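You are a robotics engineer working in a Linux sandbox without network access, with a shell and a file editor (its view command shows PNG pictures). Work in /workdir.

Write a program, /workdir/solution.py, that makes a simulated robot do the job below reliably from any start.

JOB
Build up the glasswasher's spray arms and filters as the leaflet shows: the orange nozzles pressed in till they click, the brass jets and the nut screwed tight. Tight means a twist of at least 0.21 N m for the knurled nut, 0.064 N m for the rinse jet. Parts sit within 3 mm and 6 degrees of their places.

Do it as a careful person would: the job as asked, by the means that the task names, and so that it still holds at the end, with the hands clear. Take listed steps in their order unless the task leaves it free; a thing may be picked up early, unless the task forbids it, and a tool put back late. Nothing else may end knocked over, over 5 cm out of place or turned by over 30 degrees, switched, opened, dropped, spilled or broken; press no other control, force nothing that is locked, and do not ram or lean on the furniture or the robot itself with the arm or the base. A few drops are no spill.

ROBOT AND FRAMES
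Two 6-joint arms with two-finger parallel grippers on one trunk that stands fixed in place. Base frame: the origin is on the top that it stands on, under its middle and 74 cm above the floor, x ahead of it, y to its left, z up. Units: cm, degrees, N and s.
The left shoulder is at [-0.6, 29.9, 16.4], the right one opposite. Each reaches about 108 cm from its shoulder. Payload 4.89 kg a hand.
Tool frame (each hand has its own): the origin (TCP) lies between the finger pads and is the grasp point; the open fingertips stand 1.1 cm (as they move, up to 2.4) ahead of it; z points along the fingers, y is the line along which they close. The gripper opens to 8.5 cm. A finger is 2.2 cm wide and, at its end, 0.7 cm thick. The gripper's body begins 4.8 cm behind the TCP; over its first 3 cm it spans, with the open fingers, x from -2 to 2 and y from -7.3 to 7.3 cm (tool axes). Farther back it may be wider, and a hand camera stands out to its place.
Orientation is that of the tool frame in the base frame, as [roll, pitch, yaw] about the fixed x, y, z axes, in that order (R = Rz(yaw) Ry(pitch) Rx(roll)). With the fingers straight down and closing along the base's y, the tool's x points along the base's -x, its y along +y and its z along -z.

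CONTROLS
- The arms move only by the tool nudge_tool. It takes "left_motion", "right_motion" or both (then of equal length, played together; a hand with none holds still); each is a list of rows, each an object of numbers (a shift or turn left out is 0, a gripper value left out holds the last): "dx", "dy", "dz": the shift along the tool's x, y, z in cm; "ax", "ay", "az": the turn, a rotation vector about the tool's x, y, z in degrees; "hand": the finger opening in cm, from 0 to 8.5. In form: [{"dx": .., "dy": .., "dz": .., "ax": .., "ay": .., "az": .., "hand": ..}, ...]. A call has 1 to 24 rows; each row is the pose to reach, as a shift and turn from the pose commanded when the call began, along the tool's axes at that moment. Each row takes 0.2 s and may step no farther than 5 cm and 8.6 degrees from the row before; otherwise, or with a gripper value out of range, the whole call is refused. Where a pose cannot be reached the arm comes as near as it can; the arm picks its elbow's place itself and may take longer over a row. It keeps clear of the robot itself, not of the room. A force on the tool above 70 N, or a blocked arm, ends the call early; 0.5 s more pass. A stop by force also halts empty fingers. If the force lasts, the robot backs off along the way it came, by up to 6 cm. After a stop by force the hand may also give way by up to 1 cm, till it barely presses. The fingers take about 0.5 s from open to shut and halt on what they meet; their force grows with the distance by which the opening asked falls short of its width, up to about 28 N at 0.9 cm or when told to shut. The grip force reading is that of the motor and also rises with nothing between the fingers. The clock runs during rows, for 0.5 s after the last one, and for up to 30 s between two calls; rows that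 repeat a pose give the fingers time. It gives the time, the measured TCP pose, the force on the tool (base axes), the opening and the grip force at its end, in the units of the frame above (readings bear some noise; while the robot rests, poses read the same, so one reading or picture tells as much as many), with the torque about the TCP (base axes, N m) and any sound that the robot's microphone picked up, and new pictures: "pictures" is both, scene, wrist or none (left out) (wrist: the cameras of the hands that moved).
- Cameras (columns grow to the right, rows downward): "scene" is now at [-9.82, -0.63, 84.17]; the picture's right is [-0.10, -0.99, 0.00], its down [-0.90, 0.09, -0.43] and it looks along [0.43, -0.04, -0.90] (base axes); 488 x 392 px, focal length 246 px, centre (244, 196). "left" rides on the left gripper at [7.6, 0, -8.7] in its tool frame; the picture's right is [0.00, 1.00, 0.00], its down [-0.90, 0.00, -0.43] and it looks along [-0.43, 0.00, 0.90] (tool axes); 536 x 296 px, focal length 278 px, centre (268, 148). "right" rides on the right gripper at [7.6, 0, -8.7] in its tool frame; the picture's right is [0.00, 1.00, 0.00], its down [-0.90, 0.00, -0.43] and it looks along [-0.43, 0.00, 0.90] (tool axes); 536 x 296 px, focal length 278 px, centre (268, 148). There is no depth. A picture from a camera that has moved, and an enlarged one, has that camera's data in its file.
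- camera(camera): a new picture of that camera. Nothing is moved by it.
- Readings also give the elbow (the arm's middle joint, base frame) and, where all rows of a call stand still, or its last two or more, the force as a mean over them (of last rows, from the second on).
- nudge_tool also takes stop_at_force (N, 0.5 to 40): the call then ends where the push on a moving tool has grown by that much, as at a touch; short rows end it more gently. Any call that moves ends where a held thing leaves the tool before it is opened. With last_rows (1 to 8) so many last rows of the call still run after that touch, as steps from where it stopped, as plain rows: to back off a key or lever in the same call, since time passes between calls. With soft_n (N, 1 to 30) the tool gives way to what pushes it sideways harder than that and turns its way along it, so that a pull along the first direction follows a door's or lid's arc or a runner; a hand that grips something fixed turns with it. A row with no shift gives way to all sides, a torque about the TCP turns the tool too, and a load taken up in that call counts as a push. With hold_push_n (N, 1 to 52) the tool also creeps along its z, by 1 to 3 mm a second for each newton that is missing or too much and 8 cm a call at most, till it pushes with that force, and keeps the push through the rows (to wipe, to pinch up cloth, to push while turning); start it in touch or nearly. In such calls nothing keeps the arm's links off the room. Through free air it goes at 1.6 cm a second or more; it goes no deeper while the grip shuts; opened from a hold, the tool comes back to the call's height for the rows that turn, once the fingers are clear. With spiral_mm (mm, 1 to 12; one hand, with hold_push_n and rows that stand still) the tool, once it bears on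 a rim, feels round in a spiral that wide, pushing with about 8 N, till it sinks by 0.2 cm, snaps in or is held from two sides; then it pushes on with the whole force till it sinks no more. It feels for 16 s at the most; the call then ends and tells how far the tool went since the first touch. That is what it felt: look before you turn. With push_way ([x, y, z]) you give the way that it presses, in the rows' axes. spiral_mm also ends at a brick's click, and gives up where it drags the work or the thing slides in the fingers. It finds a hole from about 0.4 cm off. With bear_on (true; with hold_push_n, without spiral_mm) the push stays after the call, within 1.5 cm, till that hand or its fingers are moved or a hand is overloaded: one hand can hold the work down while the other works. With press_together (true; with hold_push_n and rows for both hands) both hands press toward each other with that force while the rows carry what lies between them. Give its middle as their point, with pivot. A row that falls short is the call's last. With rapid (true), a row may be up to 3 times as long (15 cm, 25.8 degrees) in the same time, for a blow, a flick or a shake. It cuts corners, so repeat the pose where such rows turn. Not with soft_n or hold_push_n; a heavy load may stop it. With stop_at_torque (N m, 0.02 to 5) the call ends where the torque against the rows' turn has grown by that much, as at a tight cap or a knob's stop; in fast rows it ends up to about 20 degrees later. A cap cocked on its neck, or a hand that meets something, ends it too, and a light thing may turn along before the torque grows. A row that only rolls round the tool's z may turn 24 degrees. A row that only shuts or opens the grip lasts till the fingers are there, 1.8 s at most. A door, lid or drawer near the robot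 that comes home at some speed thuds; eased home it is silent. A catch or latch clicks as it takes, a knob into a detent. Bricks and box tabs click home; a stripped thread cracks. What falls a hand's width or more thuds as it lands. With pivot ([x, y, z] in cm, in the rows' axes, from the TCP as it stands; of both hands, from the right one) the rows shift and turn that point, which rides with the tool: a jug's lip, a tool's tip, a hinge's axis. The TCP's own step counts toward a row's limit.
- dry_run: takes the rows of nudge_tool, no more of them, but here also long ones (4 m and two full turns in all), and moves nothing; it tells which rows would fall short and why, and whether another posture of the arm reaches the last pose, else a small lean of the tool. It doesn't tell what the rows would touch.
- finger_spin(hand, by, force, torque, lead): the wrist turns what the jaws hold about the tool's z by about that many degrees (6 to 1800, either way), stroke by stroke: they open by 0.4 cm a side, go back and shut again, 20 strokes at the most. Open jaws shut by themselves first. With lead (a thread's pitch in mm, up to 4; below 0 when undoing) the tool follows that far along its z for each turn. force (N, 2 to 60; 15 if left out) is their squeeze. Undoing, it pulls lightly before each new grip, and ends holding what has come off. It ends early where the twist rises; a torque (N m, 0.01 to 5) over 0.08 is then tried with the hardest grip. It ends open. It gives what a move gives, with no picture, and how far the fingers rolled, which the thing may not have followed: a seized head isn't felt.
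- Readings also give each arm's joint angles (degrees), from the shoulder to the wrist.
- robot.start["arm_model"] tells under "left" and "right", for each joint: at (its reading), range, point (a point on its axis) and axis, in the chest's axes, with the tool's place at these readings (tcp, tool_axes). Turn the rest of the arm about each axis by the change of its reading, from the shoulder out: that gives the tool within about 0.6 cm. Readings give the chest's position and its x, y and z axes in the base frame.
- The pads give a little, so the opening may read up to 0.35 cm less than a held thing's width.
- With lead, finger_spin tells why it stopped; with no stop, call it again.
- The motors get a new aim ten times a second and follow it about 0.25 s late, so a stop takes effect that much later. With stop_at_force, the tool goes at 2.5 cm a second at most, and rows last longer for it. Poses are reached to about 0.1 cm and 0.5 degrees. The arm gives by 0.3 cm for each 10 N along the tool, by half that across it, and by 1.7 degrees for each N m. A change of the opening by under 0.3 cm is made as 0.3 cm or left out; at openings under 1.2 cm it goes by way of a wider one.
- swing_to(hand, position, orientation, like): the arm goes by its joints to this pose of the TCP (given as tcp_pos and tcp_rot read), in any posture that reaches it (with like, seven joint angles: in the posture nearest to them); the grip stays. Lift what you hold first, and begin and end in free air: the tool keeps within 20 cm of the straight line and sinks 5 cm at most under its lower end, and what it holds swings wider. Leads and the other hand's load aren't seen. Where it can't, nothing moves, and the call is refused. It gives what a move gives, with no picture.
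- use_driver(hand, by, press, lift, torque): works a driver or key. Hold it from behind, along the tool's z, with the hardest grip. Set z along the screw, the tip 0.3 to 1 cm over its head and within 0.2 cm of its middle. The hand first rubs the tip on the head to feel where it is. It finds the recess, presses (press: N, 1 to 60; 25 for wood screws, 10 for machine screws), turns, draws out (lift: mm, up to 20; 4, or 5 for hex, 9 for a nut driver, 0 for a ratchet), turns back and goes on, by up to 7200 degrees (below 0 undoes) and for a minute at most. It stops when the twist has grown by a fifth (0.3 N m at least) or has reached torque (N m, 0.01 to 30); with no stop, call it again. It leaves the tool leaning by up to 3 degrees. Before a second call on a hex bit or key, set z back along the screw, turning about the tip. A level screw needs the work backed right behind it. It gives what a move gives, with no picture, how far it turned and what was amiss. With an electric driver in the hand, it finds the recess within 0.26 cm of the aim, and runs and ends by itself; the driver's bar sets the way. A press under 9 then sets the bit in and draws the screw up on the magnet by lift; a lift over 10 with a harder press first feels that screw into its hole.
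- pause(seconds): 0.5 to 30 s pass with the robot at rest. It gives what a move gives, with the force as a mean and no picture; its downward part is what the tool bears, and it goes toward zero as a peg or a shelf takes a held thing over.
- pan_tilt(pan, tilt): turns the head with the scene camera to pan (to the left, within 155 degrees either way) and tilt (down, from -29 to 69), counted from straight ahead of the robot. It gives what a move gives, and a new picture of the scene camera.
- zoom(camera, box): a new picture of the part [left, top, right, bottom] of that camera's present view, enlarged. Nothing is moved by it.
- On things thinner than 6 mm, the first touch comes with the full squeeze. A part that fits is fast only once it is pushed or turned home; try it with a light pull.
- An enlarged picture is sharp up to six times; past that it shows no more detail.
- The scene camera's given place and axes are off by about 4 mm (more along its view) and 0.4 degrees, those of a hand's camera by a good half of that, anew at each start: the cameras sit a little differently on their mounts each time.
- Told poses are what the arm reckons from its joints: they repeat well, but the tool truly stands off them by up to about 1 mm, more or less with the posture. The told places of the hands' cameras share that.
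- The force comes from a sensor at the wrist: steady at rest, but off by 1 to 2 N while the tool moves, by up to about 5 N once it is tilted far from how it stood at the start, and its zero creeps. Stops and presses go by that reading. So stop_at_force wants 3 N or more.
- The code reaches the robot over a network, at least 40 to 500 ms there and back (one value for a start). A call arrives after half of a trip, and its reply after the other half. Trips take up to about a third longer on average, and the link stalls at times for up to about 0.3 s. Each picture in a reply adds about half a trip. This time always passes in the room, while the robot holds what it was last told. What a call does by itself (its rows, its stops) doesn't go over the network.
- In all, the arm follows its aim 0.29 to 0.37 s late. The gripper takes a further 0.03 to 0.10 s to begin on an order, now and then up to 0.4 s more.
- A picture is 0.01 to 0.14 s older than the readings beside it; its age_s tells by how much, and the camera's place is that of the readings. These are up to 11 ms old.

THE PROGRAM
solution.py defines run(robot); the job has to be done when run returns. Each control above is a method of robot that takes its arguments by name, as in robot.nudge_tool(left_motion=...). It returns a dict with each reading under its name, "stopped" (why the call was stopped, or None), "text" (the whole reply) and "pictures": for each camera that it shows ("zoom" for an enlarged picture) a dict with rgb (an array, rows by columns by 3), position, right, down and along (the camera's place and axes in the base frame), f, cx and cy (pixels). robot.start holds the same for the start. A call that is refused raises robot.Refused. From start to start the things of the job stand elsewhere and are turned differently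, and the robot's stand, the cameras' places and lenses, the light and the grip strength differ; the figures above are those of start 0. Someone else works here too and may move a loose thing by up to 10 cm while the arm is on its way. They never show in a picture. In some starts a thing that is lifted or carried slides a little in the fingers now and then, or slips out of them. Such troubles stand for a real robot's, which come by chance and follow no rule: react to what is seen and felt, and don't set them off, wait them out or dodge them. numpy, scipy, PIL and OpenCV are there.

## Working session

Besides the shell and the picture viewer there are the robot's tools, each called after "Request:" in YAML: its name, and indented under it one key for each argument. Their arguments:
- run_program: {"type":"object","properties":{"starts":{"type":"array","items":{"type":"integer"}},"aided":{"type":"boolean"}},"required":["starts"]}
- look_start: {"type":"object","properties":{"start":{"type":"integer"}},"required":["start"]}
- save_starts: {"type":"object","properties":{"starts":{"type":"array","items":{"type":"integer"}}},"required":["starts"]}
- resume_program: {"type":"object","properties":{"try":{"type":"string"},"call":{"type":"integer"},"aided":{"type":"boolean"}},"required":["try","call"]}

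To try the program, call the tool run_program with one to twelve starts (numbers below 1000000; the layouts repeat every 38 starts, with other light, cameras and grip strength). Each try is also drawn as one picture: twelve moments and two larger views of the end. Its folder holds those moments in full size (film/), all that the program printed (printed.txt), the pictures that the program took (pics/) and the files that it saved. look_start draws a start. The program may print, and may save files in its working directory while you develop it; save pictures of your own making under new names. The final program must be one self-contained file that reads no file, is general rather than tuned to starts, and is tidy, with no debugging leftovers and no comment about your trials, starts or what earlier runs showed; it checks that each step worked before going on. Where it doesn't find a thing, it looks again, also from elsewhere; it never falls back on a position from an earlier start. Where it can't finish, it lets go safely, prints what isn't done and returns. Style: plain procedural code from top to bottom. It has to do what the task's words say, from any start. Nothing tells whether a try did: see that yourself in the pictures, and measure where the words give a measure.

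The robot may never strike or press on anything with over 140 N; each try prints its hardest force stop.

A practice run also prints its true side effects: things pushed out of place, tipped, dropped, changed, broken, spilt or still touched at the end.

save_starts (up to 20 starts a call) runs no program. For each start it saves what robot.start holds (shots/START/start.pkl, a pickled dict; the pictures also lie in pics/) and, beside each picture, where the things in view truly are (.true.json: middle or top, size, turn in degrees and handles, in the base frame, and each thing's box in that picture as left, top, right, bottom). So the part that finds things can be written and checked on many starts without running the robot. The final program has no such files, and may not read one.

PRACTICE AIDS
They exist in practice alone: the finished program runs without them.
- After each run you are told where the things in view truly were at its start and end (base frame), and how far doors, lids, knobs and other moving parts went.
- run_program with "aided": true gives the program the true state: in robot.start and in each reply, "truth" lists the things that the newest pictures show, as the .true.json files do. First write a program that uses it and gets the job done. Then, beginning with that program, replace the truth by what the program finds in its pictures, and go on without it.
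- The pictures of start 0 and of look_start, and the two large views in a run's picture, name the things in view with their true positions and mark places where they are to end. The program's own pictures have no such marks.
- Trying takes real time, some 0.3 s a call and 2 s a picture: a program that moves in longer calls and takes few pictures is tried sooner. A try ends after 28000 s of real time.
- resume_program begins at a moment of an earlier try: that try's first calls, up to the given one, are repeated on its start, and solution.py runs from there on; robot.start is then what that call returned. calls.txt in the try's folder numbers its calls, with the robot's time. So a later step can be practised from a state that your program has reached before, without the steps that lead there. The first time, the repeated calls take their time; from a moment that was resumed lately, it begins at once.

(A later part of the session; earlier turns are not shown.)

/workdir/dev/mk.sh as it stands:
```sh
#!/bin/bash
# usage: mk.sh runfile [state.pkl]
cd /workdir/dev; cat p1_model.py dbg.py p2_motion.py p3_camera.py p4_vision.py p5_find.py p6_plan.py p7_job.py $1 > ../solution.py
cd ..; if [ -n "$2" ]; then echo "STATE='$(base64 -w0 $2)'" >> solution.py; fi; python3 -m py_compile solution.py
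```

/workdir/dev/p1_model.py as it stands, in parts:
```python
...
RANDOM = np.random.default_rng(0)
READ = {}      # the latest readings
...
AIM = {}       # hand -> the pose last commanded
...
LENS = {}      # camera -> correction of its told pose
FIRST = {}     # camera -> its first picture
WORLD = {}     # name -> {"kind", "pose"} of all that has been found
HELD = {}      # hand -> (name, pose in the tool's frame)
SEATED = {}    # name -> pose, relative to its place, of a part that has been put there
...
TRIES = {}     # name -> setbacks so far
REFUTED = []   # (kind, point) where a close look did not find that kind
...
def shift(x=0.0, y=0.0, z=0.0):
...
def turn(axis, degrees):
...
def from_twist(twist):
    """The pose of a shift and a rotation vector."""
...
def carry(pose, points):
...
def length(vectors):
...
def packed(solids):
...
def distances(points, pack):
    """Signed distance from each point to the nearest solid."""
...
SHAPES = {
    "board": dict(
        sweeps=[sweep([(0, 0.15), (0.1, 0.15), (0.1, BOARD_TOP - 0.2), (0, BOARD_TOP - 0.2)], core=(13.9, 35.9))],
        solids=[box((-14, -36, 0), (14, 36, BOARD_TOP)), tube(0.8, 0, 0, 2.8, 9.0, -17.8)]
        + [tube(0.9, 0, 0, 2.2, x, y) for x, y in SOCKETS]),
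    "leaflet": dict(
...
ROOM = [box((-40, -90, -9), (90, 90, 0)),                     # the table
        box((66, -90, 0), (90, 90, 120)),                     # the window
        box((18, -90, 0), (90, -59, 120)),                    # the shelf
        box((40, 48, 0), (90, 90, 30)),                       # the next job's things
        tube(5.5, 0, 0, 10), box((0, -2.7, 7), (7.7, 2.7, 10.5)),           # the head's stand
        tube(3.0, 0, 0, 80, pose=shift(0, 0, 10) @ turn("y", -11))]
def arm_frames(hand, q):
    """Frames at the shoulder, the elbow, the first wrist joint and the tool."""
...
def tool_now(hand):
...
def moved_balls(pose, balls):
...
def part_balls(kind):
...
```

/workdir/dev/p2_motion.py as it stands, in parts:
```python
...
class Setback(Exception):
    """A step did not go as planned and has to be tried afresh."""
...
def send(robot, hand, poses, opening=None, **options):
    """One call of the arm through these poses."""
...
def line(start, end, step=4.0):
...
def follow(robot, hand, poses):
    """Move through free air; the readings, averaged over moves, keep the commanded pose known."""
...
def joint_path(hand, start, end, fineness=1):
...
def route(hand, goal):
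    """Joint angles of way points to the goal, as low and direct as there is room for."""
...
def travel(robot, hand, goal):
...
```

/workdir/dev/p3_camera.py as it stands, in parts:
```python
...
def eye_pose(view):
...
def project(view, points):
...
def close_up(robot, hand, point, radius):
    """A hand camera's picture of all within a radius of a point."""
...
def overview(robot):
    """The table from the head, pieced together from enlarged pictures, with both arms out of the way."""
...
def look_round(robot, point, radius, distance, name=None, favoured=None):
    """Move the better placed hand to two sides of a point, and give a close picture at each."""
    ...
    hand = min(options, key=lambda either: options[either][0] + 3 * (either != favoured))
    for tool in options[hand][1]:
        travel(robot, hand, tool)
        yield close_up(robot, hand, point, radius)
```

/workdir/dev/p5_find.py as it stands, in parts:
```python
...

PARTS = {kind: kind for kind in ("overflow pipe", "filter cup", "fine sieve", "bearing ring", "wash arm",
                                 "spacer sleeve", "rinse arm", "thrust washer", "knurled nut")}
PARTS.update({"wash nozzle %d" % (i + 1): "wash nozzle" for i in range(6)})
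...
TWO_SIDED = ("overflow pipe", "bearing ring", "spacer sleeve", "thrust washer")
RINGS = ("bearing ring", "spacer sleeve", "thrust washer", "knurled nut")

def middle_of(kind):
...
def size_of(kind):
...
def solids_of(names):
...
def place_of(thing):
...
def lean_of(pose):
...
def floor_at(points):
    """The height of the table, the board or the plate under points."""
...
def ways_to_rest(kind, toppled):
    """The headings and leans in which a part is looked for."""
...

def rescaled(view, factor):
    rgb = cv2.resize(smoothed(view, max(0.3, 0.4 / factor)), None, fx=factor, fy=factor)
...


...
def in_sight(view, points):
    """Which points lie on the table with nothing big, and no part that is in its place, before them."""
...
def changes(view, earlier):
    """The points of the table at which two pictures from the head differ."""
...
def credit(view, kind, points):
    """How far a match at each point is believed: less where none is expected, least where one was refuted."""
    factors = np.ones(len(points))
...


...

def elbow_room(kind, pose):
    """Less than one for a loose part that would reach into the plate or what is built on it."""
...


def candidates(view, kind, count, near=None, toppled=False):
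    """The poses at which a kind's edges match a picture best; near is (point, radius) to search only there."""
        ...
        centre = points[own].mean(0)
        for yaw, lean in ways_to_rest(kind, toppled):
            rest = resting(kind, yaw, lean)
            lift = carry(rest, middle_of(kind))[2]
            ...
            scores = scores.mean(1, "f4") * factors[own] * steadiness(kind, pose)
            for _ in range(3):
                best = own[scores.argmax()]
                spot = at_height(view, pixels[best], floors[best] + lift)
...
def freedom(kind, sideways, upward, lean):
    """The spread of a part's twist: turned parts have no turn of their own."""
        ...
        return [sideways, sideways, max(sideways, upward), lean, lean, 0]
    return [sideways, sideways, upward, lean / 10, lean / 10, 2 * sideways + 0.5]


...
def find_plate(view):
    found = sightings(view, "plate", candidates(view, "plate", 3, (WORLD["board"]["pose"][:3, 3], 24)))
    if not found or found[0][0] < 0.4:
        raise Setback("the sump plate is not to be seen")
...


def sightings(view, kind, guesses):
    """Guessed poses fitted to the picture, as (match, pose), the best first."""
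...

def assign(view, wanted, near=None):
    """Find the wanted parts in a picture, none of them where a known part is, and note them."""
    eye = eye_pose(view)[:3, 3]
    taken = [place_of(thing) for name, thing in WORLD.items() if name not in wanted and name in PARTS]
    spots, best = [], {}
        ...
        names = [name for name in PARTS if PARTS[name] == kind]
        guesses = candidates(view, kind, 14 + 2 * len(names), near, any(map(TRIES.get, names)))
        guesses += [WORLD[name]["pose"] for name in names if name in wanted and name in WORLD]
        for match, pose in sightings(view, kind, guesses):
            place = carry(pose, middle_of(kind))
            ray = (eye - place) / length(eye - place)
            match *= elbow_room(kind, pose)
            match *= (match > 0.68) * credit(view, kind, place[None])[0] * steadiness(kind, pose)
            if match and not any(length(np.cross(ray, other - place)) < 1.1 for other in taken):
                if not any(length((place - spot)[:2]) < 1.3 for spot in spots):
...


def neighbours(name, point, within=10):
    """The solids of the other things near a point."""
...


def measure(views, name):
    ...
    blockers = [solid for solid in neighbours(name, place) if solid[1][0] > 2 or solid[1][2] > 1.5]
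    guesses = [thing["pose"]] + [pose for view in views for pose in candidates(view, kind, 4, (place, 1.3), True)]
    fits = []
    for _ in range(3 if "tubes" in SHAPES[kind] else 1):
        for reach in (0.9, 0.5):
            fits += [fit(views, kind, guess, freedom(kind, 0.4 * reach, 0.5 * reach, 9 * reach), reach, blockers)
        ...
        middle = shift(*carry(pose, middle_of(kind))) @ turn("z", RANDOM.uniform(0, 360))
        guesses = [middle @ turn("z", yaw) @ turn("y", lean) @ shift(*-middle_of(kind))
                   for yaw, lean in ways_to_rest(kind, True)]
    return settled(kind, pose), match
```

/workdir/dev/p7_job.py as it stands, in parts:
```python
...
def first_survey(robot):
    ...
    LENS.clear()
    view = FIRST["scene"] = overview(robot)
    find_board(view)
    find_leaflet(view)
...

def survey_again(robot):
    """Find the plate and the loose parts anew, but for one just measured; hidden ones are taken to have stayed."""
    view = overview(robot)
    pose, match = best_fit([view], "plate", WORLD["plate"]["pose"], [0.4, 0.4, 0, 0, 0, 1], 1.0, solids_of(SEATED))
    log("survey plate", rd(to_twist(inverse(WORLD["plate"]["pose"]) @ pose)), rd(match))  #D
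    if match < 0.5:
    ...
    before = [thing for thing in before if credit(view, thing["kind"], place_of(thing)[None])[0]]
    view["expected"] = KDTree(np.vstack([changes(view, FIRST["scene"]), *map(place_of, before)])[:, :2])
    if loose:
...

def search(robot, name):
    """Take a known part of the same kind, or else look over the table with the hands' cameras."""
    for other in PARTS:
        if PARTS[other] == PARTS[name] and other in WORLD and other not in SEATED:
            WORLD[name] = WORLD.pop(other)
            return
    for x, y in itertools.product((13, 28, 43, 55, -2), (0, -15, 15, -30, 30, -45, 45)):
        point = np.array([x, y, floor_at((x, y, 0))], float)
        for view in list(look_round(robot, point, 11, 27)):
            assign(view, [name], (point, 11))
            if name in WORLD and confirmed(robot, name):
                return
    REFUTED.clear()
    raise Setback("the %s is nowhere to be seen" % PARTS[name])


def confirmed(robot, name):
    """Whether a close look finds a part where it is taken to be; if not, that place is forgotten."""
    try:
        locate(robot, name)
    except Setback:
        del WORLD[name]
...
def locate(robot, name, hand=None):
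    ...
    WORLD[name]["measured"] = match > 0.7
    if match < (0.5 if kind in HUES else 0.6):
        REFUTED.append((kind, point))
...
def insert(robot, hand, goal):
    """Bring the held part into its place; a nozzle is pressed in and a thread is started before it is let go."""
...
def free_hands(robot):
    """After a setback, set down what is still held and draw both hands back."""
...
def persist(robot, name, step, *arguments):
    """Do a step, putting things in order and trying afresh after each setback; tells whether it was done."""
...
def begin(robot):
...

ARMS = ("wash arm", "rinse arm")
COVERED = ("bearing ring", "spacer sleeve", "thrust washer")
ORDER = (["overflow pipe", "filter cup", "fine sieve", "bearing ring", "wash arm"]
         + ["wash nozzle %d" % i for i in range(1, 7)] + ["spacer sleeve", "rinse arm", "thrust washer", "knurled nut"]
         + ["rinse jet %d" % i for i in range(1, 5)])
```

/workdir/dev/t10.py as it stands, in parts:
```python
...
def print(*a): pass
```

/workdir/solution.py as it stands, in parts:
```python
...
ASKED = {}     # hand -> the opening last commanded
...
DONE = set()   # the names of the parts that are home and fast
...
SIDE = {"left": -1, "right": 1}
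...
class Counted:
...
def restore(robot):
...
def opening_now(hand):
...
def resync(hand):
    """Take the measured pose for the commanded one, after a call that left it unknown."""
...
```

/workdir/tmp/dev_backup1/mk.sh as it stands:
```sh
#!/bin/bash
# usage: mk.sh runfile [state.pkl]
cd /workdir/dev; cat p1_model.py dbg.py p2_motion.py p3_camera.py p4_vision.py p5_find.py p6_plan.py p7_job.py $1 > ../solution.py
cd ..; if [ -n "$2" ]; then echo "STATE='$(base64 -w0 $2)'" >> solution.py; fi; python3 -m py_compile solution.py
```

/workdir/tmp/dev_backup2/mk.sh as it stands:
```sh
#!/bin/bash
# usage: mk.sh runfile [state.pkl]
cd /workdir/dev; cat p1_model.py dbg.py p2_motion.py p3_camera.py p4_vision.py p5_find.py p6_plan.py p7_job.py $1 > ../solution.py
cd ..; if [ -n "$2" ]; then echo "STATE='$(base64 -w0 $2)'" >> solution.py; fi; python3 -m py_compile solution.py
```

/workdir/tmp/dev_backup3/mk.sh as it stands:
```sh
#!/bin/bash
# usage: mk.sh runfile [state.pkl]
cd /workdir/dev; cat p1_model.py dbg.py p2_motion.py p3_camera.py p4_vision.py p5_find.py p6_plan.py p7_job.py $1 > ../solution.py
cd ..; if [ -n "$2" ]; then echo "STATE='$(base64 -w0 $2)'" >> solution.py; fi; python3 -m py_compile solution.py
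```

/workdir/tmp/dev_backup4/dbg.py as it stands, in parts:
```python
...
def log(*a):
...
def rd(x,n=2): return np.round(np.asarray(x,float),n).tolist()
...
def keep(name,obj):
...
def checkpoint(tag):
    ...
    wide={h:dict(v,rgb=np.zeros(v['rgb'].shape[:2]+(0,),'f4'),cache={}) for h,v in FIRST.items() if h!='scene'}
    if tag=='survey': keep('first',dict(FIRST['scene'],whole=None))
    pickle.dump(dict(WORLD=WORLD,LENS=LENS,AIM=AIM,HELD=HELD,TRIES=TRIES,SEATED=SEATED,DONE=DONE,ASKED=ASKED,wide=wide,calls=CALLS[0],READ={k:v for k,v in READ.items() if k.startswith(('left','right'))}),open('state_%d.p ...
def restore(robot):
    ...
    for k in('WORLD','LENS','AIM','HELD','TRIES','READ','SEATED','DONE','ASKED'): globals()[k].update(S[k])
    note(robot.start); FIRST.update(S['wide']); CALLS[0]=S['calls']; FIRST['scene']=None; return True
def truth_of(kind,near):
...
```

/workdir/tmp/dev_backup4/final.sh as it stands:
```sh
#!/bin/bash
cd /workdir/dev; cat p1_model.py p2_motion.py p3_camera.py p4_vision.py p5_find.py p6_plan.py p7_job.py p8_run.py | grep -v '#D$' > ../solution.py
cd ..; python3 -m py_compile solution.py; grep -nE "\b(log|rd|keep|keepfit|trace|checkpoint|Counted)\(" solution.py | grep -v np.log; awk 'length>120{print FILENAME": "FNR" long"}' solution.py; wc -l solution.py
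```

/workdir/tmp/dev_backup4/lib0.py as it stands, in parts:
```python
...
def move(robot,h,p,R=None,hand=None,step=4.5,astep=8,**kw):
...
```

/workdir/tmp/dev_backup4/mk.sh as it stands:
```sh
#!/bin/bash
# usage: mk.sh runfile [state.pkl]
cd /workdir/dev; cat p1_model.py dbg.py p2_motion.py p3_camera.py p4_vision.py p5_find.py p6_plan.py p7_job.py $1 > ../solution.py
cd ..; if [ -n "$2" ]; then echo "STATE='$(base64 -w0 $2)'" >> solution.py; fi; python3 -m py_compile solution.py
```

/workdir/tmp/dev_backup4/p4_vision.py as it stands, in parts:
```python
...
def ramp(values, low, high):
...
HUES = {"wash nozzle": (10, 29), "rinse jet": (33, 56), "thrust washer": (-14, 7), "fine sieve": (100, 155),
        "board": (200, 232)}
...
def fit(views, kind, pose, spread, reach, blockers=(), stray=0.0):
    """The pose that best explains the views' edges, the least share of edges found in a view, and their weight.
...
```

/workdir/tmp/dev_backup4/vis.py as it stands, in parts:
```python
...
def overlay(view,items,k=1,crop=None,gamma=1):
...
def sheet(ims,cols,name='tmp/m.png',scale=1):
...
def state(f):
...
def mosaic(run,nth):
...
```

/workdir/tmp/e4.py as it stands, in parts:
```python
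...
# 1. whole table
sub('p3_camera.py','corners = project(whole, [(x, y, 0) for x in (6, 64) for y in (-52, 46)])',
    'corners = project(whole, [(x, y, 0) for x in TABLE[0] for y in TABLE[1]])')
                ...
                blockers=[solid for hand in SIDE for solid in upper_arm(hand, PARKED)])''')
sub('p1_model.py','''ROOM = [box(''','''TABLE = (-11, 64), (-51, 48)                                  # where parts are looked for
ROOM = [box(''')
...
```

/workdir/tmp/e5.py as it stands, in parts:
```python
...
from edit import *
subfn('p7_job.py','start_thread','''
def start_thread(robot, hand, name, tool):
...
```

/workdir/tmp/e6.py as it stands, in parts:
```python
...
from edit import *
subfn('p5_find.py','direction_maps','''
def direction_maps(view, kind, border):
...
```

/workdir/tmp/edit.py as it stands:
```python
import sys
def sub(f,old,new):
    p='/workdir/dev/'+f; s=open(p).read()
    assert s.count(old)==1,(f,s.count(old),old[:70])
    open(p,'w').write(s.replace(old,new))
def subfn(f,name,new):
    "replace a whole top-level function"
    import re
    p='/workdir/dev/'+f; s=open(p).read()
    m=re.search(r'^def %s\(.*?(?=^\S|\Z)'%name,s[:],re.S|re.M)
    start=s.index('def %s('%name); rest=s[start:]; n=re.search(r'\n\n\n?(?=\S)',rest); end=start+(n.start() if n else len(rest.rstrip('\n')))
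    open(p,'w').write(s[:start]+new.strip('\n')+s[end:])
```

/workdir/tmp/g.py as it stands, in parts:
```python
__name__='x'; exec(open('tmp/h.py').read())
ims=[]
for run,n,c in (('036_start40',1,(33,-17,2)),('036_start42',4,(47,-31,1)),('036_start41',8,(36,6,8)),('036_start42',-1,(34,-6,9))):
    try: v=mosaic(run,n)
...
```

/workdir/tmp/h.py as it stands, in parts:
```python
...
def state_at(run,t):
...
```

View /workdir/tmp/m.png

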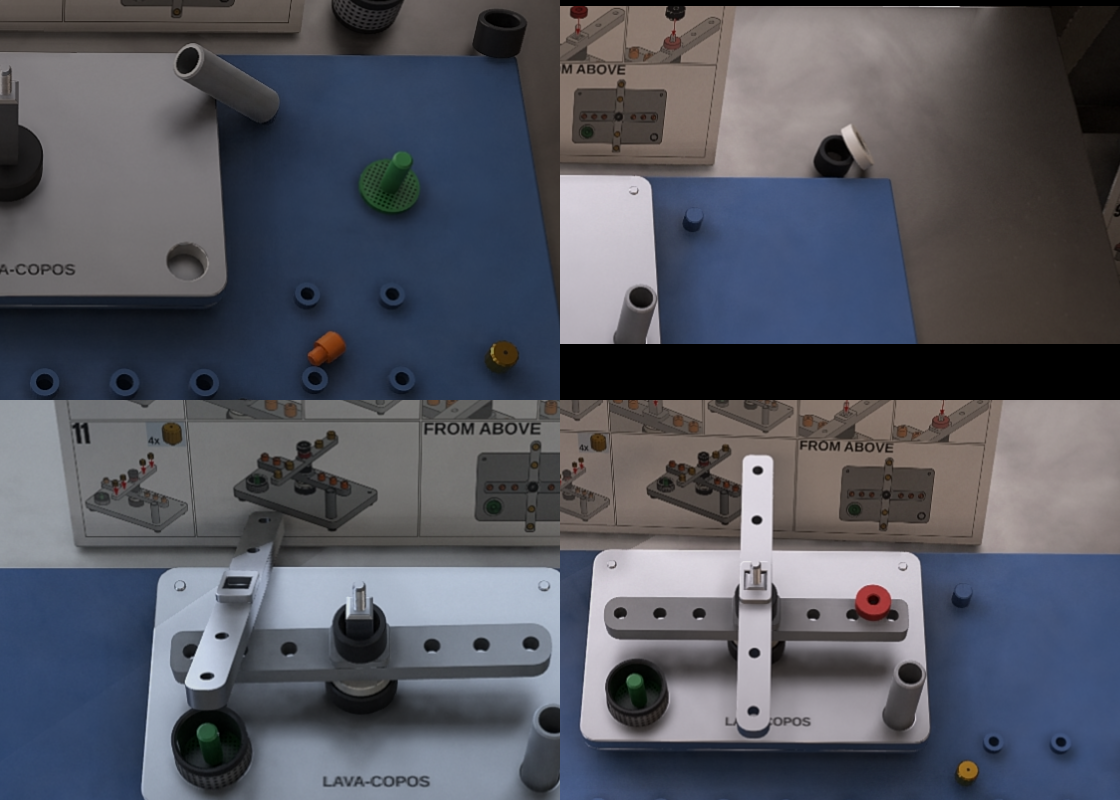

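```bash
cd /workdir; cat > tmp/e7.py <<'E'
import sys; sys.path.insert(0,'/workdir/tmp')
from edit import *
sub('p5_find.py','''def rescaled(view, factor):''','''def ways_to_lean(kind):
    """Headings and leans that cover the ways in which a part may lean on something."""
    if "holes" in SHAPES[kind]:
        return [(yaw, lean) for lean in (4, 13, 24) for yaw in range(0, 360, 3)]
    step = min(25, 45 / size_of(kind))
    return [(yaw, lean) for lean in np.arange(0, 91 if kind in TWO_SIDED else 181, step)
            for yaw in np.arange(0, 360, step / (np.sin(np.radians(lean)) + 0.01))]


def rescaled(view, factor):''')
sub('p5_find.py','def candidates(view, kind, count, near=None, toppled=False):','def candidates(view, kind, ways, count, near=None):')
sub('p5_find.py','''        for yaw, lean in ways_to_rest(kind, toppled):
            rest''','''        for yaw, lean in ways:
            rest''')
sub('p5_find.py','''    found = sightings(view, "plate", candidates(view, "plate", 3, (WORLD["board"]["pose"][:3, 3], 24)))
''','''    guesses = candidates(view, "plate", ways_to_rest("plate", False), 3, (WORLD["board"]["pose"][:3, 3], 24))
    found = sightings(view, "plate", guesses)
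''')
sub('p5_find.py','''        guesses = candidates(view, kind, 14 + 2 * len(names), near, any(map(TRIES.get, names)))
''','''        guesses = candidates(view, kind, ways_to_rest(kind, any(map(TRIES.get, names))), 14 + 2 * len(names), near)
''')
sub('p5_find.py','''    guesses = [thing["pose"]] + [pose for view in views for pose in candidates(view, kind, 4, (place, 1.3), True)]
''','''    ways = ways_to_rest(kind, True)
    guesses = [thing["pose"]] + [pose for view in views for pose in candidates(view, kind, ways, 4, (place, 1.3))]
''')
sub('p5_find.py','''def neighbours(name, point, within=10):''','''def lowered(view, name, pose):
    """A part's pose moved along the line of sight to the lowest place where it is in view and has room."""
    middle, pack = carry(pose, middle_of(PARTS[name])), packed(solids_of(set(WORLD) - {name}) + ROOM[:1])
    ray = eye_pose(view)[:3, 3] - middle
    steps = ray / ray[2] * (np.arange(0.4, 20, 0.1)[:, None] - middle[2])
    balls = moved_balls(pose, part_balls(PARTS[name]))
    gaps = distances((balls[:, :3] + steps[:, None]).reshape(-1, 3), pack).reshape(len(steps), -1) - balls[:, 3] / 1.5
    return shift(*steps[np.argmax((gaps.min(1) > -0.15) & in_sight(view, middle + steps))]) @ pose


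def hunches(view, name):
    """Poses in which a part may be leaning on other things or lying on top of them, the likeliest first."""
    kind, found = PARTS[name], []
    for near in (None, (carry(WORLD["plate"]["pose"], (0, 0, 9.5)), 16)):
        for _, pose in sightings(view, kind, candidates(view, kind, ways_to_lean(kind), 20, near)):
            pose, match, _ = fit([view], kind, lowered(view, name, pose), freedom(kind, 0.2, 0.2, 10), 0.5)
            found.append((match * credit(view, kind, carry(pose, [middle_of(kind)]))[0], pose))
    return sorted(found, key=lambda pair: -pair[0])


def neighbours(name, point, within=10):''')
sub('p5_find.py','return [sideways, sideways, upward, lean / 10, lean / 10, 2 * sideways + 0.5]','return [sideways, sideways, upward, lean / 3, lean / 5, 2 * sideways + 0.5]')
E
python3 tmp/e7.py; cat > tmp/g2.py <<'E'
__name__='x'; exec(open('tmp/h.py').read())
ims=[]
for run,n,t,name in (('036_start40',1,150,'overflow pipe'),('036_start42',4,588,'bearing ring'),('036_start41',8,1135,'rinse arm'),('036_start42',-1,7000,'thrust washer')):
    state_at(run,t); v=mosaic(run,n); first=mosaic(run,0); WORLD.pop(name,None); v['expected']=KDTree(changes(v,first)[:,:2])
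    t0=time.time(); H=hunches(v,name); print(run,name,len(ways_to_lean(PARTS[name])),'%.0fs'%(time.time()-t0))
    for m,p in H[:9]: print('   ',rd(m),rd(carry(p,middle_of(PARTS[name])),1),rd(lean_of(p),0))
    p=project(v,carry(H[0][1],middle_of(PARTS[name]))).astype(int); im=overlay(v,[(PARTS[name],H[0][1])]); ims.append(im[max(0,p[1]-200):p[1]+200,max(0,p[0]-280):p[0]+280])
sheet(ims,2)
E
python3 tmp/g2.py
```

```text
036_start40 overflow pipe 235 40s
    0.95 [39.2, -13.6, 5.4] 43.0
    0.86 [38.3, -13.6, 6.6] 47.0
    0.7 [47.0, 14.2, 7.3] 51.0
    0.63 [47.0, -17.1, 7.1] 53.0
    0.62 [41.6, -13.3, 5.0] 49.0
    0.6 [40.9, -14.0, 4.9] 51.0
    0.58 [43.4, -12.7, 8.2] 54.0
    0.57 [-8.8, 5.1, 1.2] 89.0
    0.56 [31.1, 1.5, 13.3] 58.0
036_start42 bearing ring 54 8s
    0.95 [47.0, -31.9, 2.0] 60.0
    0.78 [44.4, -16.6, 1.9] 57.0
    0.75 [25.8, -12.0, 6.7] 85.0
    0.73 [26.0, -12.0, 6.6] 83.0
    0.72 [48.2, -31.5, 2.0] 61.0
    0.7 [27.4, -12.1, 6.6] 81.0
    0.7 [24.0, 10.2, 6.5] 66.0
    0.69 [44.5, 17.9, 1.9] 57.0
    0.68 [44.4, -15.6, 1.8] 56.0
036_start41 rinse arm 360 17s
    0.51 [36.1, 8.9, 10.1] 4.0
    0.51 [36.1, 9.0, 10.1] 4.0
    0.48 [42.6, 9.6, 6.0] 20.0
    0.47 [39.2, 6.7, 13.5] 22.0
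    0.44 [35.3, 8.8, 9.9] 14.0
    0.44 [31.1, 10.1, 10.3] 1.0
    0.43 [27.9, 10.8, 11.4] 13.0
    0.42 [28.4, 0.3, 10.2] 3.0
    0.41 [23.0, 9.3, 8.3] 4.0
036_start42 thrust washer 35 3s
    0.96 [34.0, -8.1, 9.7] 6.0
    0.94 [34.1, -8.2, 9.6] 5.0
    0.94 [36.6, -8.6, 5.8] 16.0
    0.93 [33.5, -8.1, 10.5] 13.0
    0.93 [36.7, -8.6, 5.8] 34.0
    0.92 [36.6, -8.7, 5.8] 27.0
    0.91 [36.4, -8.5, 5.8] 14.0
    0.89 [36.4, -8.7, 5.8] 16.0
    0.81 [32.8, -9.5, 10.1] 33.0
```

```bash
cd /workdir; sed -i 's/return \[(yaw, lean) for lean in (4, 13, 24) for yaw in range(0, 360, 3)\]/return [(yaw, lean) for lean in range(3, 45, 6) for yaw in range(0, 360, 4)]/' dev/p5_find.py; sed -e "s/^for run,n,t,name in .*/for run,n,t,name in (('036_start41',8,1135,'rinse arm'),):/" tmp/g2.py > tmp/g3.py; python3 tmp/g3.py
```

```text
036_start41 rinse arm 630 28s
    0.9 [37.8, 9.0, 8.2] 29.0
    0.52 [36.1, 8.9, 10.1] 4.0
    0.51 [36.1, 9.0, 10.1] 4.0
    0.49 [38.5, 6.8, 13.9] 27.0
    0.45 [31.1, 10.1, 10.2] 2.0
    0.44 [27.7, 9.7, 15.6] 39.0
    0.44 [27.8, 9.7, 15.3] 38.0
    0.43 [33.7, 8.3, 12.7] 42.0
    0.42 [30.5, 10.5, 10.8] 10.0
```

View /workdir/tmp/m.png

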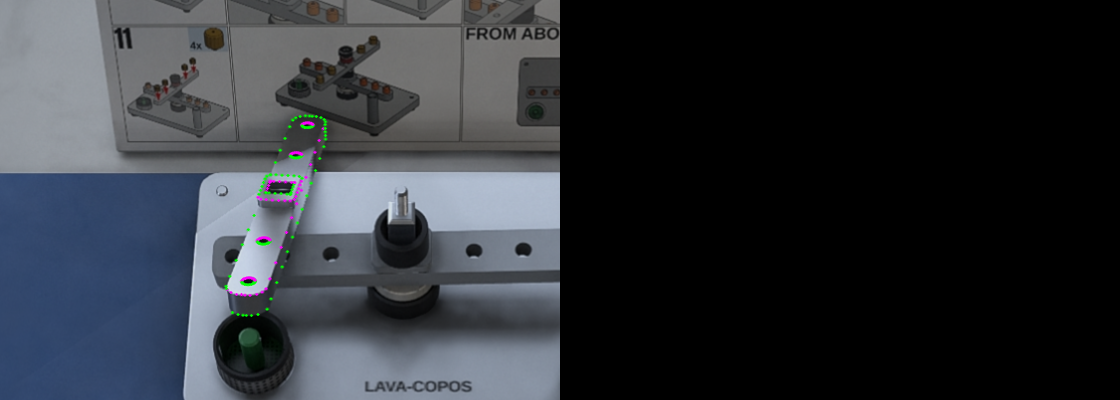

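```bash
cd /workdir; cat > tmp/e8.py <<'E'
import sys; sys.path.insert(0,'/workdir/tmp')
from edit import *
subfn('p5_find.py','hunches','''
def hunches(view, name):
    """Poses in which a part may be leaning on other things or lying on top of them, the likeliest first."""
    kind, found, chosen = PARTS[name], [], []
    known = [place_of(thing) for thing in WORLD.values() if thing["kind"] == kind]
    for near in (None, (carry(WORLD["plate"]["pose"], (0, 0, 9.5)), 16)):
        for _, pose in sightings(view, kind, candidates(view, kind, ways_to_lean(kind), 24, near)):
            pose, match, _ = fit([view], kind, lowered(view, name, pose), freedom(kind, 0.2, 0.2, 10), 0.5)
            place = carry(pose, middle_of(kind))
            if match > 0.6 and not in_line(view, place, known):
                found.append((match * credit(view, kind, place[None])[0], place, pose))
    for _, place, pose in sorted(found, key=lambda one: -one[0]):
        if all(length(place - carry(other, middle_of(kind))) > 1.2 for other in chosen):
            chosen.append(pose)
    return chosen
''')
sub('p5_find.py','''def assign(view, wanted, near=None):''','''def in_line(view, place, others):
    """Whether a place is seen in the same direction as one of the others."""
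    ray = eye_pose(view)[:3, 3] - place
    return any(length(np.cross(ray, other - place)) < 1.1 * length(ray) for other in others)


def assign(view, wanted, near=None):''')
sub('p5_find.py','''    eye = eye_pose(view)[:3, 3]
    taken =''','''    taken =''')
sub('p5_find.py','''            ray = (eye - place) / length(eye - place)
            match *= elbow_room(kind, pose)
''','''            match *= elbow_room(kind, pose, SEATED)
''')
sub('p5_find.py','if match and not any(length(np.cross(ray, other - place)) < 1.1 for other in taken):','if match and not in_line(view, place, taken):')
subfn('p5_find.py','elbow_room','''
def elbow_room(kind, pose, others):
    """Less than one for a loose part that would reach into the plate or into one of these parts."""
    balls = moved_balls(pose, part_balls(kind))
    return 1 - 0.5 * ramp(-distances(balls[:, :3], packed(solids_of(["plate", *others]))).min(), 0.2, 0.6)
''')
sub('p7_job.py','''        match *= elbow_room(kind, pose)
''','''        match *= elbow_room(kind, pose, set(SEATED) | set(ARMS) & set(WORLD) - {name})
''')
sub('p7_job.py','if match < (0.5 if kind in HUES else 0.6):','if match < (0.55 if kind in HUES else 0.65):')
sub('p8_run.py','''ARMS = ("wash arm", "rinse arm")
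''','') if 'ARMS = (' in open('/workdir/dev/p8_run.py').read() else sub('p7_job.py','''ARMS = ("wash arm", "rinse arm")
''','')
sub('p5_find.py','''RINGS = (''','''ARMS = ("wash arm", "rinse arm")
RINGS = (''')
subfn('p7_job.py','search','''
def search(robot, name):
    """Take a known part of the same kind, or else look for it in odd poses, and then with the hands' cameras."""
    for other in PARTS:
        if PARTS[other] == PARTS[name] and other in WORLD and other not in SEATED:
            WORLD[name] = WORLD.pop(other)
            return
    REFUTED.clear()
    for pose in hunches(SURVEYS[-1], name)[:6]:
        WORLD[name] = dict(kind=PARTS[name], pose=pose)
        log("hunch")  #D
        if confirmed(robot, name):
            return
    points = np.array([(x, y, floor_at((x, y, 0))) for x in range(-2, 59, 14) for y in range(-45, 46, 15)], float)
    for point in sorted(points, key=lambda one: length(one - WORLD["plate"]["pose"][:3, 3])):
        for view in list(look_round(robot, point, 11, 27)):
            assign(view, [name], (point, 11))
            if name in WORLD and confirmed(robot, name):
                return
    raise Setback("the %s is nowhere to be seen" % PARTS[name])
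''')
sub('p7_job.py','''    view = FIRST["scene"] = overview(robot)
''','''    view = overview(robot)
    SURVEYS[:] = [view]
''')
sub('p7_job.py','''    view = overview(robot)
    pose, match = best_fit''','''    view = overview(robot)
    SURVEYS[1:] = [view]
    pose, match = best_fit''')
sub('p7_job.py','changes(view, FIRST["scene"])','changes(view, SURVEYS[0])')
sub('p1_model.py','''FIRST = {}     # camera -> its first picture
''','''FIRST = {}     # hand -> its camera's first picture
SURVEYS = []   # the first and the latest picture of the table from the head
''')
sub('p3_camera.py','''    for tool in options[hand][1]:
        travel(robot, hand, tool)
        yield close_up(robot, hand, point, radius)''','''    for tool in options[hand][1]:
        travel(robot, hand, tool)
        yield close_up(robot, hand, point, radius)''')
sub('dbg.py',"keep('first',dict(FIRST['scene'],whole=None))","pass")
sub('dbg.py',"FIRST['scene']=None; ","")
# measure: retries for arms as well
sub('p5_find.py','''    for _ in range(3 if "tubes" in SHAPES[kind] else 1):
''','''    for _ in range(3):
''')
sub('p5_find.py','''        guesses = [middle @ turn("z", yaw) @ turn("y", lean) @ shift(*-middle_of(kind))
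                   for yaw, lean in ways_to_rest(kind, True)]
''','''        guesses = [middle @ turn("z", yaw) @ turn("y", lean) @ shift(*-middle_of(kind)) for yaw, lean in ways]
        if kind in ARMS:
            guesses = [thing["pose"] @ from_twist(RANDOM.normal(0, (1, 0.3, 1, 10, 4, 1))) for _ in range(20)]
''')
E
python3 tmp/e8.py; grep -n "FIRST\[\"scene\"\]\|FIRST\['scene'\]" dev/p*.py dev/dbg.py; sed -n '/^def measure/,$p' dev/p5_find.py; cat dev/t9.py; grep -nE "DROP|CHECK" runs/036_start41/log.txt | tail -3;  grep -nE "DROP|CHECK" runs/036_start42/log.txt | tail -9; awk '$2>1130 && $2<1140' runs/036_start41/calls.txt | head -8; awk '$2>139 && $2<146' runs/036_start40/calls.txt | head -8;  awk '$2>572 && $2<580' runs/036_start42/calls.txt | head -8
```

```text
def measure(views, name):
    """A part's pose from close pictures, and the share of its edges that the worse of them shows."""
    thing = WORLD[name]
    kind, place = thing["kind"], place_of(thing)
    blockers = [solid for solid in neighbours(name, place) if solid[1][0] > 2 or solid[1][2] > 1.5]
    ways = ways_to_rest(kind, True)
    guesses = [thing["pose"]] + [pose for view in views for pose in candidates(view, kind, ways, 4, (place, 1.3))]
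    fits = []
    for _ in range(3):
        for reach in (0.9, 0.5):
            fits += [fit(views, kind, guess, freedom(kind, 0.4 * reach, 0.5 * reach, 9 * reach), reach, blockers)
                     for guess in guesses]
            best = [pose for pose, _, _ in sorted(fits, key=lambda one: -one[2])[:3]]
            guesses = best + [pose @ shift(z=height) @ turn("x", 180) for pose in best
                              for height in {SHAPES[kind]["high"], 2 * middle_of(kind)[2]}]
        pose, match, _ = fit(views, kind, best[0], freedom(kind, 0.1, 0.1, 3), 0.25, blockers)
        if match > 0.75:
            break
        middle = shift(*carry(pose, middle_of(kind))) @ turn("z", RANDOM.uniform(0, 360))
        guesses = [middle @ turn("z", yaw) @ turn("y", lean) @ shift(*-middle_of(kind)) for yaw, lean in ways]
        if kind in ARMS:
            guesses = [thing["pose"] @ from_twist(RANDOM.normal(0, (1, 0.3, 1, 10, 4, 1))) for _ in range(20)]
    return settled(kind, pose), match
def run(robot):
    robot=Counted(robot); restore(robot); hand='right'; P=WORLD['plate']['pose']
    for op in (2.8,5.6):
        set_fingers(robot,hand,op); w=opening_now(hand)
        for tag,yaw,base,ds in (('y',0,w/2,(.55,.8,1.0,1.2,1.4,1.6,1.9,2.3)),('x',90,0,(1.0,1.2,1.35,1.5,1.8))):
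            out=[]
            for i,d in enumerate(ds):
                top=P@shift(-1,-14-base-d,PLATE_TOP)@downward(yaw)@shift(z=-fingertip(w))
                (slide if i else travel)(robot,hand,shift(z=1)@top)
                hit=feel_toward(robot,hand,shift(z=-3.0)@top,3,.15)
                e=(tool_now(hand)-top)[:3,3]; out.append('%.2f:%.2f%s'%(d-e[1],-e[2],'' if hit else '+'))
                slide(robot,hand,shift(z=1)@top,1)
            log(op,tag,*out)
    set_fingers(robot,hand,2.0); out=[]
    for x,y in ((2.2,0),(2.8,0),(3.5,0),(4.3,0),(5,0),(6,0),(7.5,0),(9,0),(10,0),(11,0),(3.3,2.5),(4.3,2.5),(7.5,2.2),(-2.8,0),(-3.5,0),(-4.3,0),(-5.2,0),(-6.2,0),(2.8,4.5)):
        top=P@shift(z=THREAD_TOP)@downward(90)@shift(-x,-y,0)
        if out: slide(robot,hand,shift(z=4)@top)
        else: travel(robot,hand,shift(z=4)@top)
        slide(robot,hand,shift(z=-2)@top,2)
        hit=feel_toward(robot,hand,shift(z=-9.3)@top,3,.3); out.append('(%.1f,%.1f):%.1f%s'%(x,y,(top-tool_now(hand))[2,3],'' if hit else '+'))
        slide(robot,hand,shift(z=4)@top)
    log(*out)
105:[1003] DROP spacer sleeve [47.6, -17.2, 13.8]
117:[1099] == CHECKPOINT 432 spacer sleeve
121:[1131] DROP rinse arm [36.3, 8.8, 18.0]
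61:[573] DROP bearing ring [48.6, -27.4, 13.0]
115:[1656] == CHECKPOINT 585 bearing ring
119:[1690] DROP wash arm [32.5, 17.0, 9.5]
139:[1844] == CHECKPOINT 668 wash arm
143:[1876] DROP spacer sleeve [40.7, -5.1, 14.5]
155:[1960] == CHECKPOINT 724 spacer sleeve
159:[1988] DROP rinse arm [35.9, 19.2, 10.8]
171:[2071] == CHECKPOINT 778 rinse arm
176:[2105] DROP thrust washer [34.2, -8.4, 18.5]
444 1131.4 s nudge_tool
445 1133.3 s nudge_tool
446 1135.2 s nudge_tool
447 1138.2 s nudge_tool
61 139.6 s nudge_tool
62 141.2 s nudge_tool
63 142.9 s nudge_tool
64 145.7 s nudge_tool
240 573.3 s nudge_tool
241 575.0 s nudge_tool
242 576.8 s nudge_tool
243 579.6 s nudge_tool
```

```bash
cd /workdir; python3 - <<'E'
import sys; sys.path.insert(0,'/workdir/tmp')
from edit import *
sub('p7_job.py','''set(SEATED) | set(ARMS) & set(WORLD) - {name})''','''[other for other in (*SEATED, *ARMS) if other in WORLD and other != name])''')
E
cat > dev/t11.py <<'E'


def run(robot):
    global STATE
    STATE = STATES[min(STATES, key=lambda t: abs(t - robot.start["clock"]))]
    robot = Counted(robot); restore(robot)
    for h in SIDE: resync(h); ASKED[h] = opening_now(h)
    name = next(n for n in ORDER if n not in DONE and "nozzle" not in n)
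    WORLD.pop(name); TRIES[name] = 1
    free_hands(robot); SURVEYS[:] = [overview(robot)]; survey_again(robot)
    log("RESULT", persist(robot, name, fit_part, name), TRIES)
def print(*a): pass
E
awk '$2>2104 && $2<2112' runs/036_start42/calls.txt | head -4; ls runs/036_start42/state* runs/036_start40/state*
cat > dev/mkm.sh <<'E'
#!/bin/bash
# usage: mkm.sh runfile clock:state.pkl ...
/workdir/dev/mk.sh $1; shift; cd /workdir; echo "STATES={}" >> solution.py
for a in "$@"; do echo "STATES[${a%%:*}]='$(base64 -w0 ${a#*:})'" >> solution.py; done
E
chmod +x dev/mkm.sh
```

```text
792 2105.1 s nudge_tool
793 2106.8 s nudge_tool
794 2108.4 s nudge_tool
795 2111.3 s nudge_tool
runs/036_start40/state_423.pkl
runs/036_start40/state_48.pkl
runs/036_start42/state_115.pkl
runs/036_start42/state_173.pkl
runs/036_start42/state_228.pkl
runs/036_start42/state_52.pkl
runs/036_start42/state_585.pkl
runs/036_start42/state_668.pkl
runs/036_start42/state_724.pkl
runs/036_start42/state_778.pkl
```

```bash
cd /workdir; dev/mkm.sh t11.py 143:runs/036_start40/state_48.pkl 577:runs/036_start42/state_228.pkl 1135:runs/036_start41/state_432.pkl 2108:runs/036_start42/state_778.pkl; python3 -m py_compile solution.py
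```

```text
(no output)
```

Request:
resume_program:
  try: "036_start40"
  call: 63
  aided: true

```text
start 40: the program ran to its end; ended at 255 s after 57 calls; force stops 0; side effects: none; picture: runs/037_start40/film.png
truly, at the start (base frame, cm): sump plate middle [33.3, 1.0, 8.9], turned -90.0 degrees; filter cup middle [49.2, -24.9, 1.9], turned 166.0 degrees; fine sieve middle [33.7, -24.7, 3.3], turned -117.0 degrees; overflow pipe middle [42.7, -17.9, 5.7], turned -88.0 degrees; wash arm middle [30.5, 21.5, 2.4], turned 0.0 degrees; spacer sleeve middle [45.9, -33.7, 1.7], turned -96.0 degrees; rinse arm middle [33.7, 29.0, 2.2], turned -4.0 degrees; thrust washer middle [43.2, -41.5, 0.5], turned -90.0 degrees; knurled nut middle [16.6, -13.7, 2.2], turned -15.0 degrees; spray arm leaflet middle [56.4, 1.0, 13.3], turned -90.0 degrees; blue parts board middle [30.5, 1.0, 1.4], turned -90.0 degrees
truly, at the end (base frame, cm): sump plate middle [33.3, 1.0, 8.9], turned -90.0 degrees; filter cup middle [49.2, -24.9, 1.9], turned 166.0 degrees; fine sieve middle [33.7, -24.7, 3.3], turned -117.0 degrees; overflow pipe middle [26.7, -10.5, 7.5], turned -144.0 degrees; bearing ring middle [23.2, -40.1, 0.5], turned 162.0 degrees; wash arm middle [30.5, 21.5, 2.4], turned 0.0 degrees; spacer sleeve middle [45.9, -33.7, 1.7], turned -96.0 degrees; rinse arm middle [33.7, 29.0, 2.2], turned -4.0 degrees; thrust washer middle [43.2, -41.5, 0.5], turned -90.0 degrees; knurled nut middle [16.6, -13.7, 2.2], turned -15.0 degrees; wash nozzle middle [13.2, 23.8, 0.8], turned 125.0 degrees; wash nozzle middle [11.3, 17.5, 0.8], turned 0.0 degrees; wash nozzle middle [14.5, 2.5, 0.8], turned -36.0 degrees; wash nozzle middle [12.8, 13.4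, 0.8], turned 131.0 degrees; wash nozzle middle [12.8, 8.5, 0.8], turned 19.0 degrees; blue parts board middle [30.5, 1.0, 1.4], turned -90.0 degrees
```

Request:
resume_program:
  try: "036_start41"
  call: 446
  aided: true

```text
start 41: the program ran to its end; ended at 1269 s after 59 calls; force stops 0; side effects: none; picture: runs/038_start41/film.png
truly, at the start (base frame, cm): sump plate middle [33.3, 1.0, 8.9], turned -90.0 degrees; filter cup middle [39.6, -36.8, 2.5], turned 121.0 degrees; fine sieve middle [39.5, -22.5, 3.3], turned -90.0 degrees; overflow pipe middle [39.5, -16.8, 5.7], turned -90.0 degrees; bearing ring middle [26.0, -31.6, 1.7], turned 53.0 degrees; wash arm middle [30.5, 21.5, 2.4], turned 0.0 degrees; spacer sleeve middle [49.4, -24.4, 1.1], turned -36.0 degrees; rinse arm middle [31.3, 31.8, 2.2], turned 155.0 degrees; thrust washer middle [37.0, -30.0, 1.7], turned 9.0 degrees; spray arm leaflet middle [56.4, 1.0, 13.3], turned -90.0 degrees; blue parts board middle [30.5, 1.0, 1.4], turned -90.0 degrees
truly, at the end (base frame, cm): sump plate middle [33.3, 1.0, 8.9], turned -90.0 degrees; filter cup middle [28.2, 10.6, 4.9], turned 116.0 degrees; fine sieve middle [28.2, 10.6, 5.5], turned -90.0 degrees; overflow pipe middle [26.8, -10.5, 7.5], turned -164.0 degrees; bearing ring middle [33.3, 1.0, 7.1], turned 103.0 degrees; wash arm middle [33.3, 1.0, 8.8], turned -89.0 degrees; spacer sleeve middle [33.3, 1.0, 11.1], turned 4.0 degrees; rinse arm middle [33.3, 1.0, 13.2], turned -180.0 degrees; thrust washer middle [37.0, -30.0, 1.7], turned 9.0 degrees; knurled nut middle [19.2, -32.8, 2.2], turned 129.0 degrees; wash nozzle middle [20.0, 5.6, 2.0], turned 63.0 degrees; wash nozzle middle [14.8, 7.4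, 0.8], turned 167.0 degrees; wash nozzle middle [10.7, 15.2, 0.8], turned -120.0 degrees; wash nozzle middle [10.7, 0.7, 0.8], turned -33.0 degrees; wash nozzle middle [14.3, -25.6, 0.8], turned 70.0 degrees; wash nozzle middle [14.9, 11.0, 0.8], turned 38.0 degrees
truly, parts that move: pizza box inner wall turns from 90 (shut) to 0 (open) degrees: 0 at the start, 0 to 0 on the way, 0 at the end; pizza box front wall turns from 90 (shut) to 0 (open) degrees: -0 at the start, -0 to -0 on the way, -0 at the end; pizza box left front ear turns from 90 (shut) to 0 (open) degrees: -0 at the start, -0 to -0 on the way, -0 at the end
```

Request:
resume_program:
  try: "036_start42"
  call: 794
  aided: true

```text
start 42: the program ran to its end; ended at 2256 s after 79 calls; force stops 0; side effects: none; picture: runs/039_start42/film.png
truly, at the start (base frame, cm): sump plate middle [33.3, 1.0, 8.9], turned -90.0 degrees; filter cup middle [33.2, -37.8, 1.9], turned -32.0 degrees; fine sieve middle [36.7, -28.3, 3.3], turned 38.0 degrees; overflow pipe middle [42.5, -17.6, 5.7], turned -123.0 degrees; bearing ring middle [49.7, -38.9, 0.5], turned -27.0 degrees; wash arm middle [29.2, 19.7, 2.4], turned 177.0 degrees; spacer sleeve middle [46.8, -30.1, 1.1], turned 69.0 degrees; rinse arm middle [33.9, 26.2, 2.2], turned 177.0 degrees; spray arm leaflet middle [56.0, 1.5, 13.3], turned -91.0 degrees; blue parts board middle [30.5, 1.0, 1.4], turned -90.0 degrees
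truly, at the end (base frame, cm): sump plate middle [33.3, 1.0, 8.9], turned -90.0 degrees; filter cup middle [28.1, 10.5, 4.9], turned -2.0 degrees; fine sieve middle [28.2, 10.5, 5.5], turned 128.0 degrees; overflow pipe middle [26.7, -10.5, 7.5], turned -131.0 degrees; bearing ring middle [33.4, 1.0, 7.1], turned -124.0 degrees; wash arm middle [33.3, 1.0, 8.8], turned 90.0 degrees; spacer sleeve middle [33.3, 1.0, 11.1], turned 99.0 degrees; rinse arm middle [33.3, 1.0, 13.2], turned 180.0 degrees; thrust washer middle [33.3, 1.0, 14.7], turned -135.0 degrees; knurled nut middle [23.7, -30.9, 2.2], turned -55.0 degrees; wash nozzle middle [13.9, 6.1, 0.8], turned 176.0 degrees; wash nozzle middle [12.2, 18.3, 0.8], turned 60.0 degrees; wash nozzle middle [10.6, -9.9, 0.8], turned -77.0 degrees; wash nozzle middle [10.7, -21.7, 0.8], turned -152.0 degrees; wash nozzle middle [15.7, -31.6, 0.8], turned -145.0 degrees; wash nozzle middle [16.8, -27.6, 2.0], turned 77.0 degrees
truly, parts that move: pizza box inner wall turns from 90 (shut) to 0 (open) degrees: 0 at the start, 0 to 0 on the way, 0 at the end; pizza box front wall turns from 90 (shut) to 0 (open) degrees: -0 at the start, -0 to -0 on the way, -0 at the end
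```

```bash
cd /workdir; for r in runs/037* runs/038* runs/039*; do echo $r; cut -c1-150 $r/log.txt | grep -v "refit\|  at \|hold" | head -30; done
```

```text
runs/037_start40
[150] resync right [0.15, -0.24, 0.15, -0.0, -0.2, -0.1]
[157] survey plate [-0.01, 0.01, -0.0, 0.0, -0.0, -0.03] 0.88
[157] survey {'overflow pipe': None, 'filter cup': [49.2, -24.7, 1.9, 0.95], 'fine sieve': [33.7, -24.6, 3.3, 0.94], 'bearing ring': [23.1, -40.0, 0.5
[157] hunch
[196] resync left [0.23, 0.18, 0.05, -0.1, -0.1, -0.3]
[200] located overflow pipe [39.09, -13.48, 5.69] 43.01 0.95
[209] located overflow pipe [39.08, -13.49, 5.71] 42.97 0.97
[209] PLAN overflow pipe right final lean 0.0 slant 33.0 10.0 spare 1.2 cost 1.12
[222] again [0.0, -0.05, -0.01, -0.02, -0.03, 0.0] 0.95
[255] in place? overflow pipe [0.02, 0.04, -0.0, -0.0, -0.05, 0.0] 0.93
[255] == CHECKPOINT 105 overflow pipe
[255] RESULT True {'overflow pipe': 1}
runs/038_start41
[1142] resync right [-0.25, -0.13, -0.02, -0.1, 0.1, -0.1]
[1154] survey plate [-0.05, 0.01, -0.0, 0.0, -0.0, -0.13] 0.82
[1154] survey {'rinse arm': None, 'thrust washer': [36.8, -29.8, 2.2, 0.93], 'knurled nut': [19.3, -32.8, 2.1, 0.97], 'wash nozzle 1': [15.0, 11.1, 0.
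[1154] hunch
[1204] located rinse arm [37.52, 8.95, 8.51] 29.32 0.92
[1216] located rinse arm [37.52, 8.89, 8.59] 29.87 0.76
[1216] PLAN rinse arm left final lean 0.0 slant 30.0 0.0 spare 1.2 cost 3.14
[1229] again [0.02, 0.09, 0.02, -0.07, -0.1, -0.39] 0.96
[1268] in place? rinse arm [0.07, 0.04, 0.01, -0.04, -0.03, -0.01] 0.94
[1268] == CHECKPOINT 491 rinse arm
[1268] RESULT True {'overflow pipe': 1, 'filter cup': 1, 'fine sieve': 1, 'bearing ring': 1, 'wash arm': 1, 'spacer sleeve': 1, 'rinse arm': 1}
runs/039_start42
[2116] resync left [0.18, 0.09, 0.21, 0.1, -0.3, -0.1]
[2124] survey plate [-0.08, 0.01, -0.0, -0.0, -0.0, -0.15] 0.83
[2124] survey {'thrust washer': [36.7, -8.6, 5.5, 0.8], 'knurled nut': [23.6, -30.9, 2.1, 0.95], 'wash nozzle 1': [10.7, -21.6, 0.8, 0.97], 'wash nozz
[2151] located thrust washer [34.18, -9.27, 7.09] 77.74 0.0
[2151] SETBACK thrust washer the thrust washer is not where it was
[2164] survey plate [-0.08, 0.01, -0.0, -0.0, -0.0, -0.15] 0.83
[2164] survey {'thrust washer': None, 'knurled nut': [23.6, -30.9, 2.1, 0.95], 'wash nozzle 1': [15.6, -31.5, 0.8, 0.9], 'wash nozzle 2': [10.6, -9.9,
[2164] hunch
[2194] located thrust washer [34.12, -8.14, 9.7] 0.1 0.94
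[2210] located thrust washer [34.07, -8.13, 9.75] 0.25 0.89
[2210] PLAN thrust washer left final lean 0.0 slant 0.0 0.0 spare 1.2 cost 1.4
[2220] again [-0.01, -0.01, -0.0, -0.0, 0.01, -0.0] 0.93
[2256] in place? thrust washer [0.03, -0.05, 0.01, 0.17, -0.02, 0.0] 0.92
[2256] == CHECKPOINT 857 thrust washer
[2256] RESULT True {'overflow pipe': 1, 'filter cup': 1, 'fine sieve': 1, 'bearing ring': 2, 'wash arm': 2, 'spacer sleeve': 1, 'rinse arm': 1, 'thrus
```

```bash
cd /workdir; cat > dev/t10.py <<'E'


_swing = swing
DROPPED, RNG = [], []
class Enough(Exception): pass
def swing(robot, hand, goal):
    if READ["clock"] > 5200: raise Enough()
    if hand in HELD and FINAL[0] and HELD[hand][0] not in DROPPED:
        DROPPED.append(HELD[hand][0])
        if RNG[0].random() < (0.8 if "nozzle" in HELD[hand][0] or "jet" in HELD[hand][0] or "nut" in HELD[hand][0] else 0.15):
            poses = [arm_frames(hand, q)[3] for a, b in route(hand, goal) for q in joint_path(hand, a, b, 2)]
            k = int(len(poses) * RNG[0].uniform(0.3, 1.0)) + 1
            follow(robot, hand, line(AIM[hand], poses[0]) + poses[1:k])
            log("DROP", HELD[hand][0], rd((tool_now(hand) @ HELD[hand][1])[:3, 3], 1), CALLS[0])
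            robot.nudge_tool(**{hand + "_motion": [dict(hand=min(8.5, opening_now(hand) + 0.8))] * 3})
            send(robot, hand, [AIM[hand]] * 3, ASKED[hand])
    _swing(robot, hand, goal)
FINAL = [False]
_pick_up = pick_up
def pick_up(robot, name, move):
    FINAL[0] = move["final"]
    _pick_up(robot, name, move)
def run(robot):
    robot = Counted(robot)
    RNG.append(np.random.default_rng(int(np.sum(robot.start["pictures"]["scene"]["rgb"]))))
    begin(robot)
    try:
        going = persist(robot, "plate", first_survey)
        checkpoint("survey")
        for name in ORDER:
            going = going and persist(robot, name, fit_part, name)
        persist(robot, "plate", finish)
    except Enough: pass
    log("END", [n for n in ORDER if n not in DONE], TRIES)
def print(*a): pass
E
dev/mk.sh t10.py
```

```text
(no output)
```

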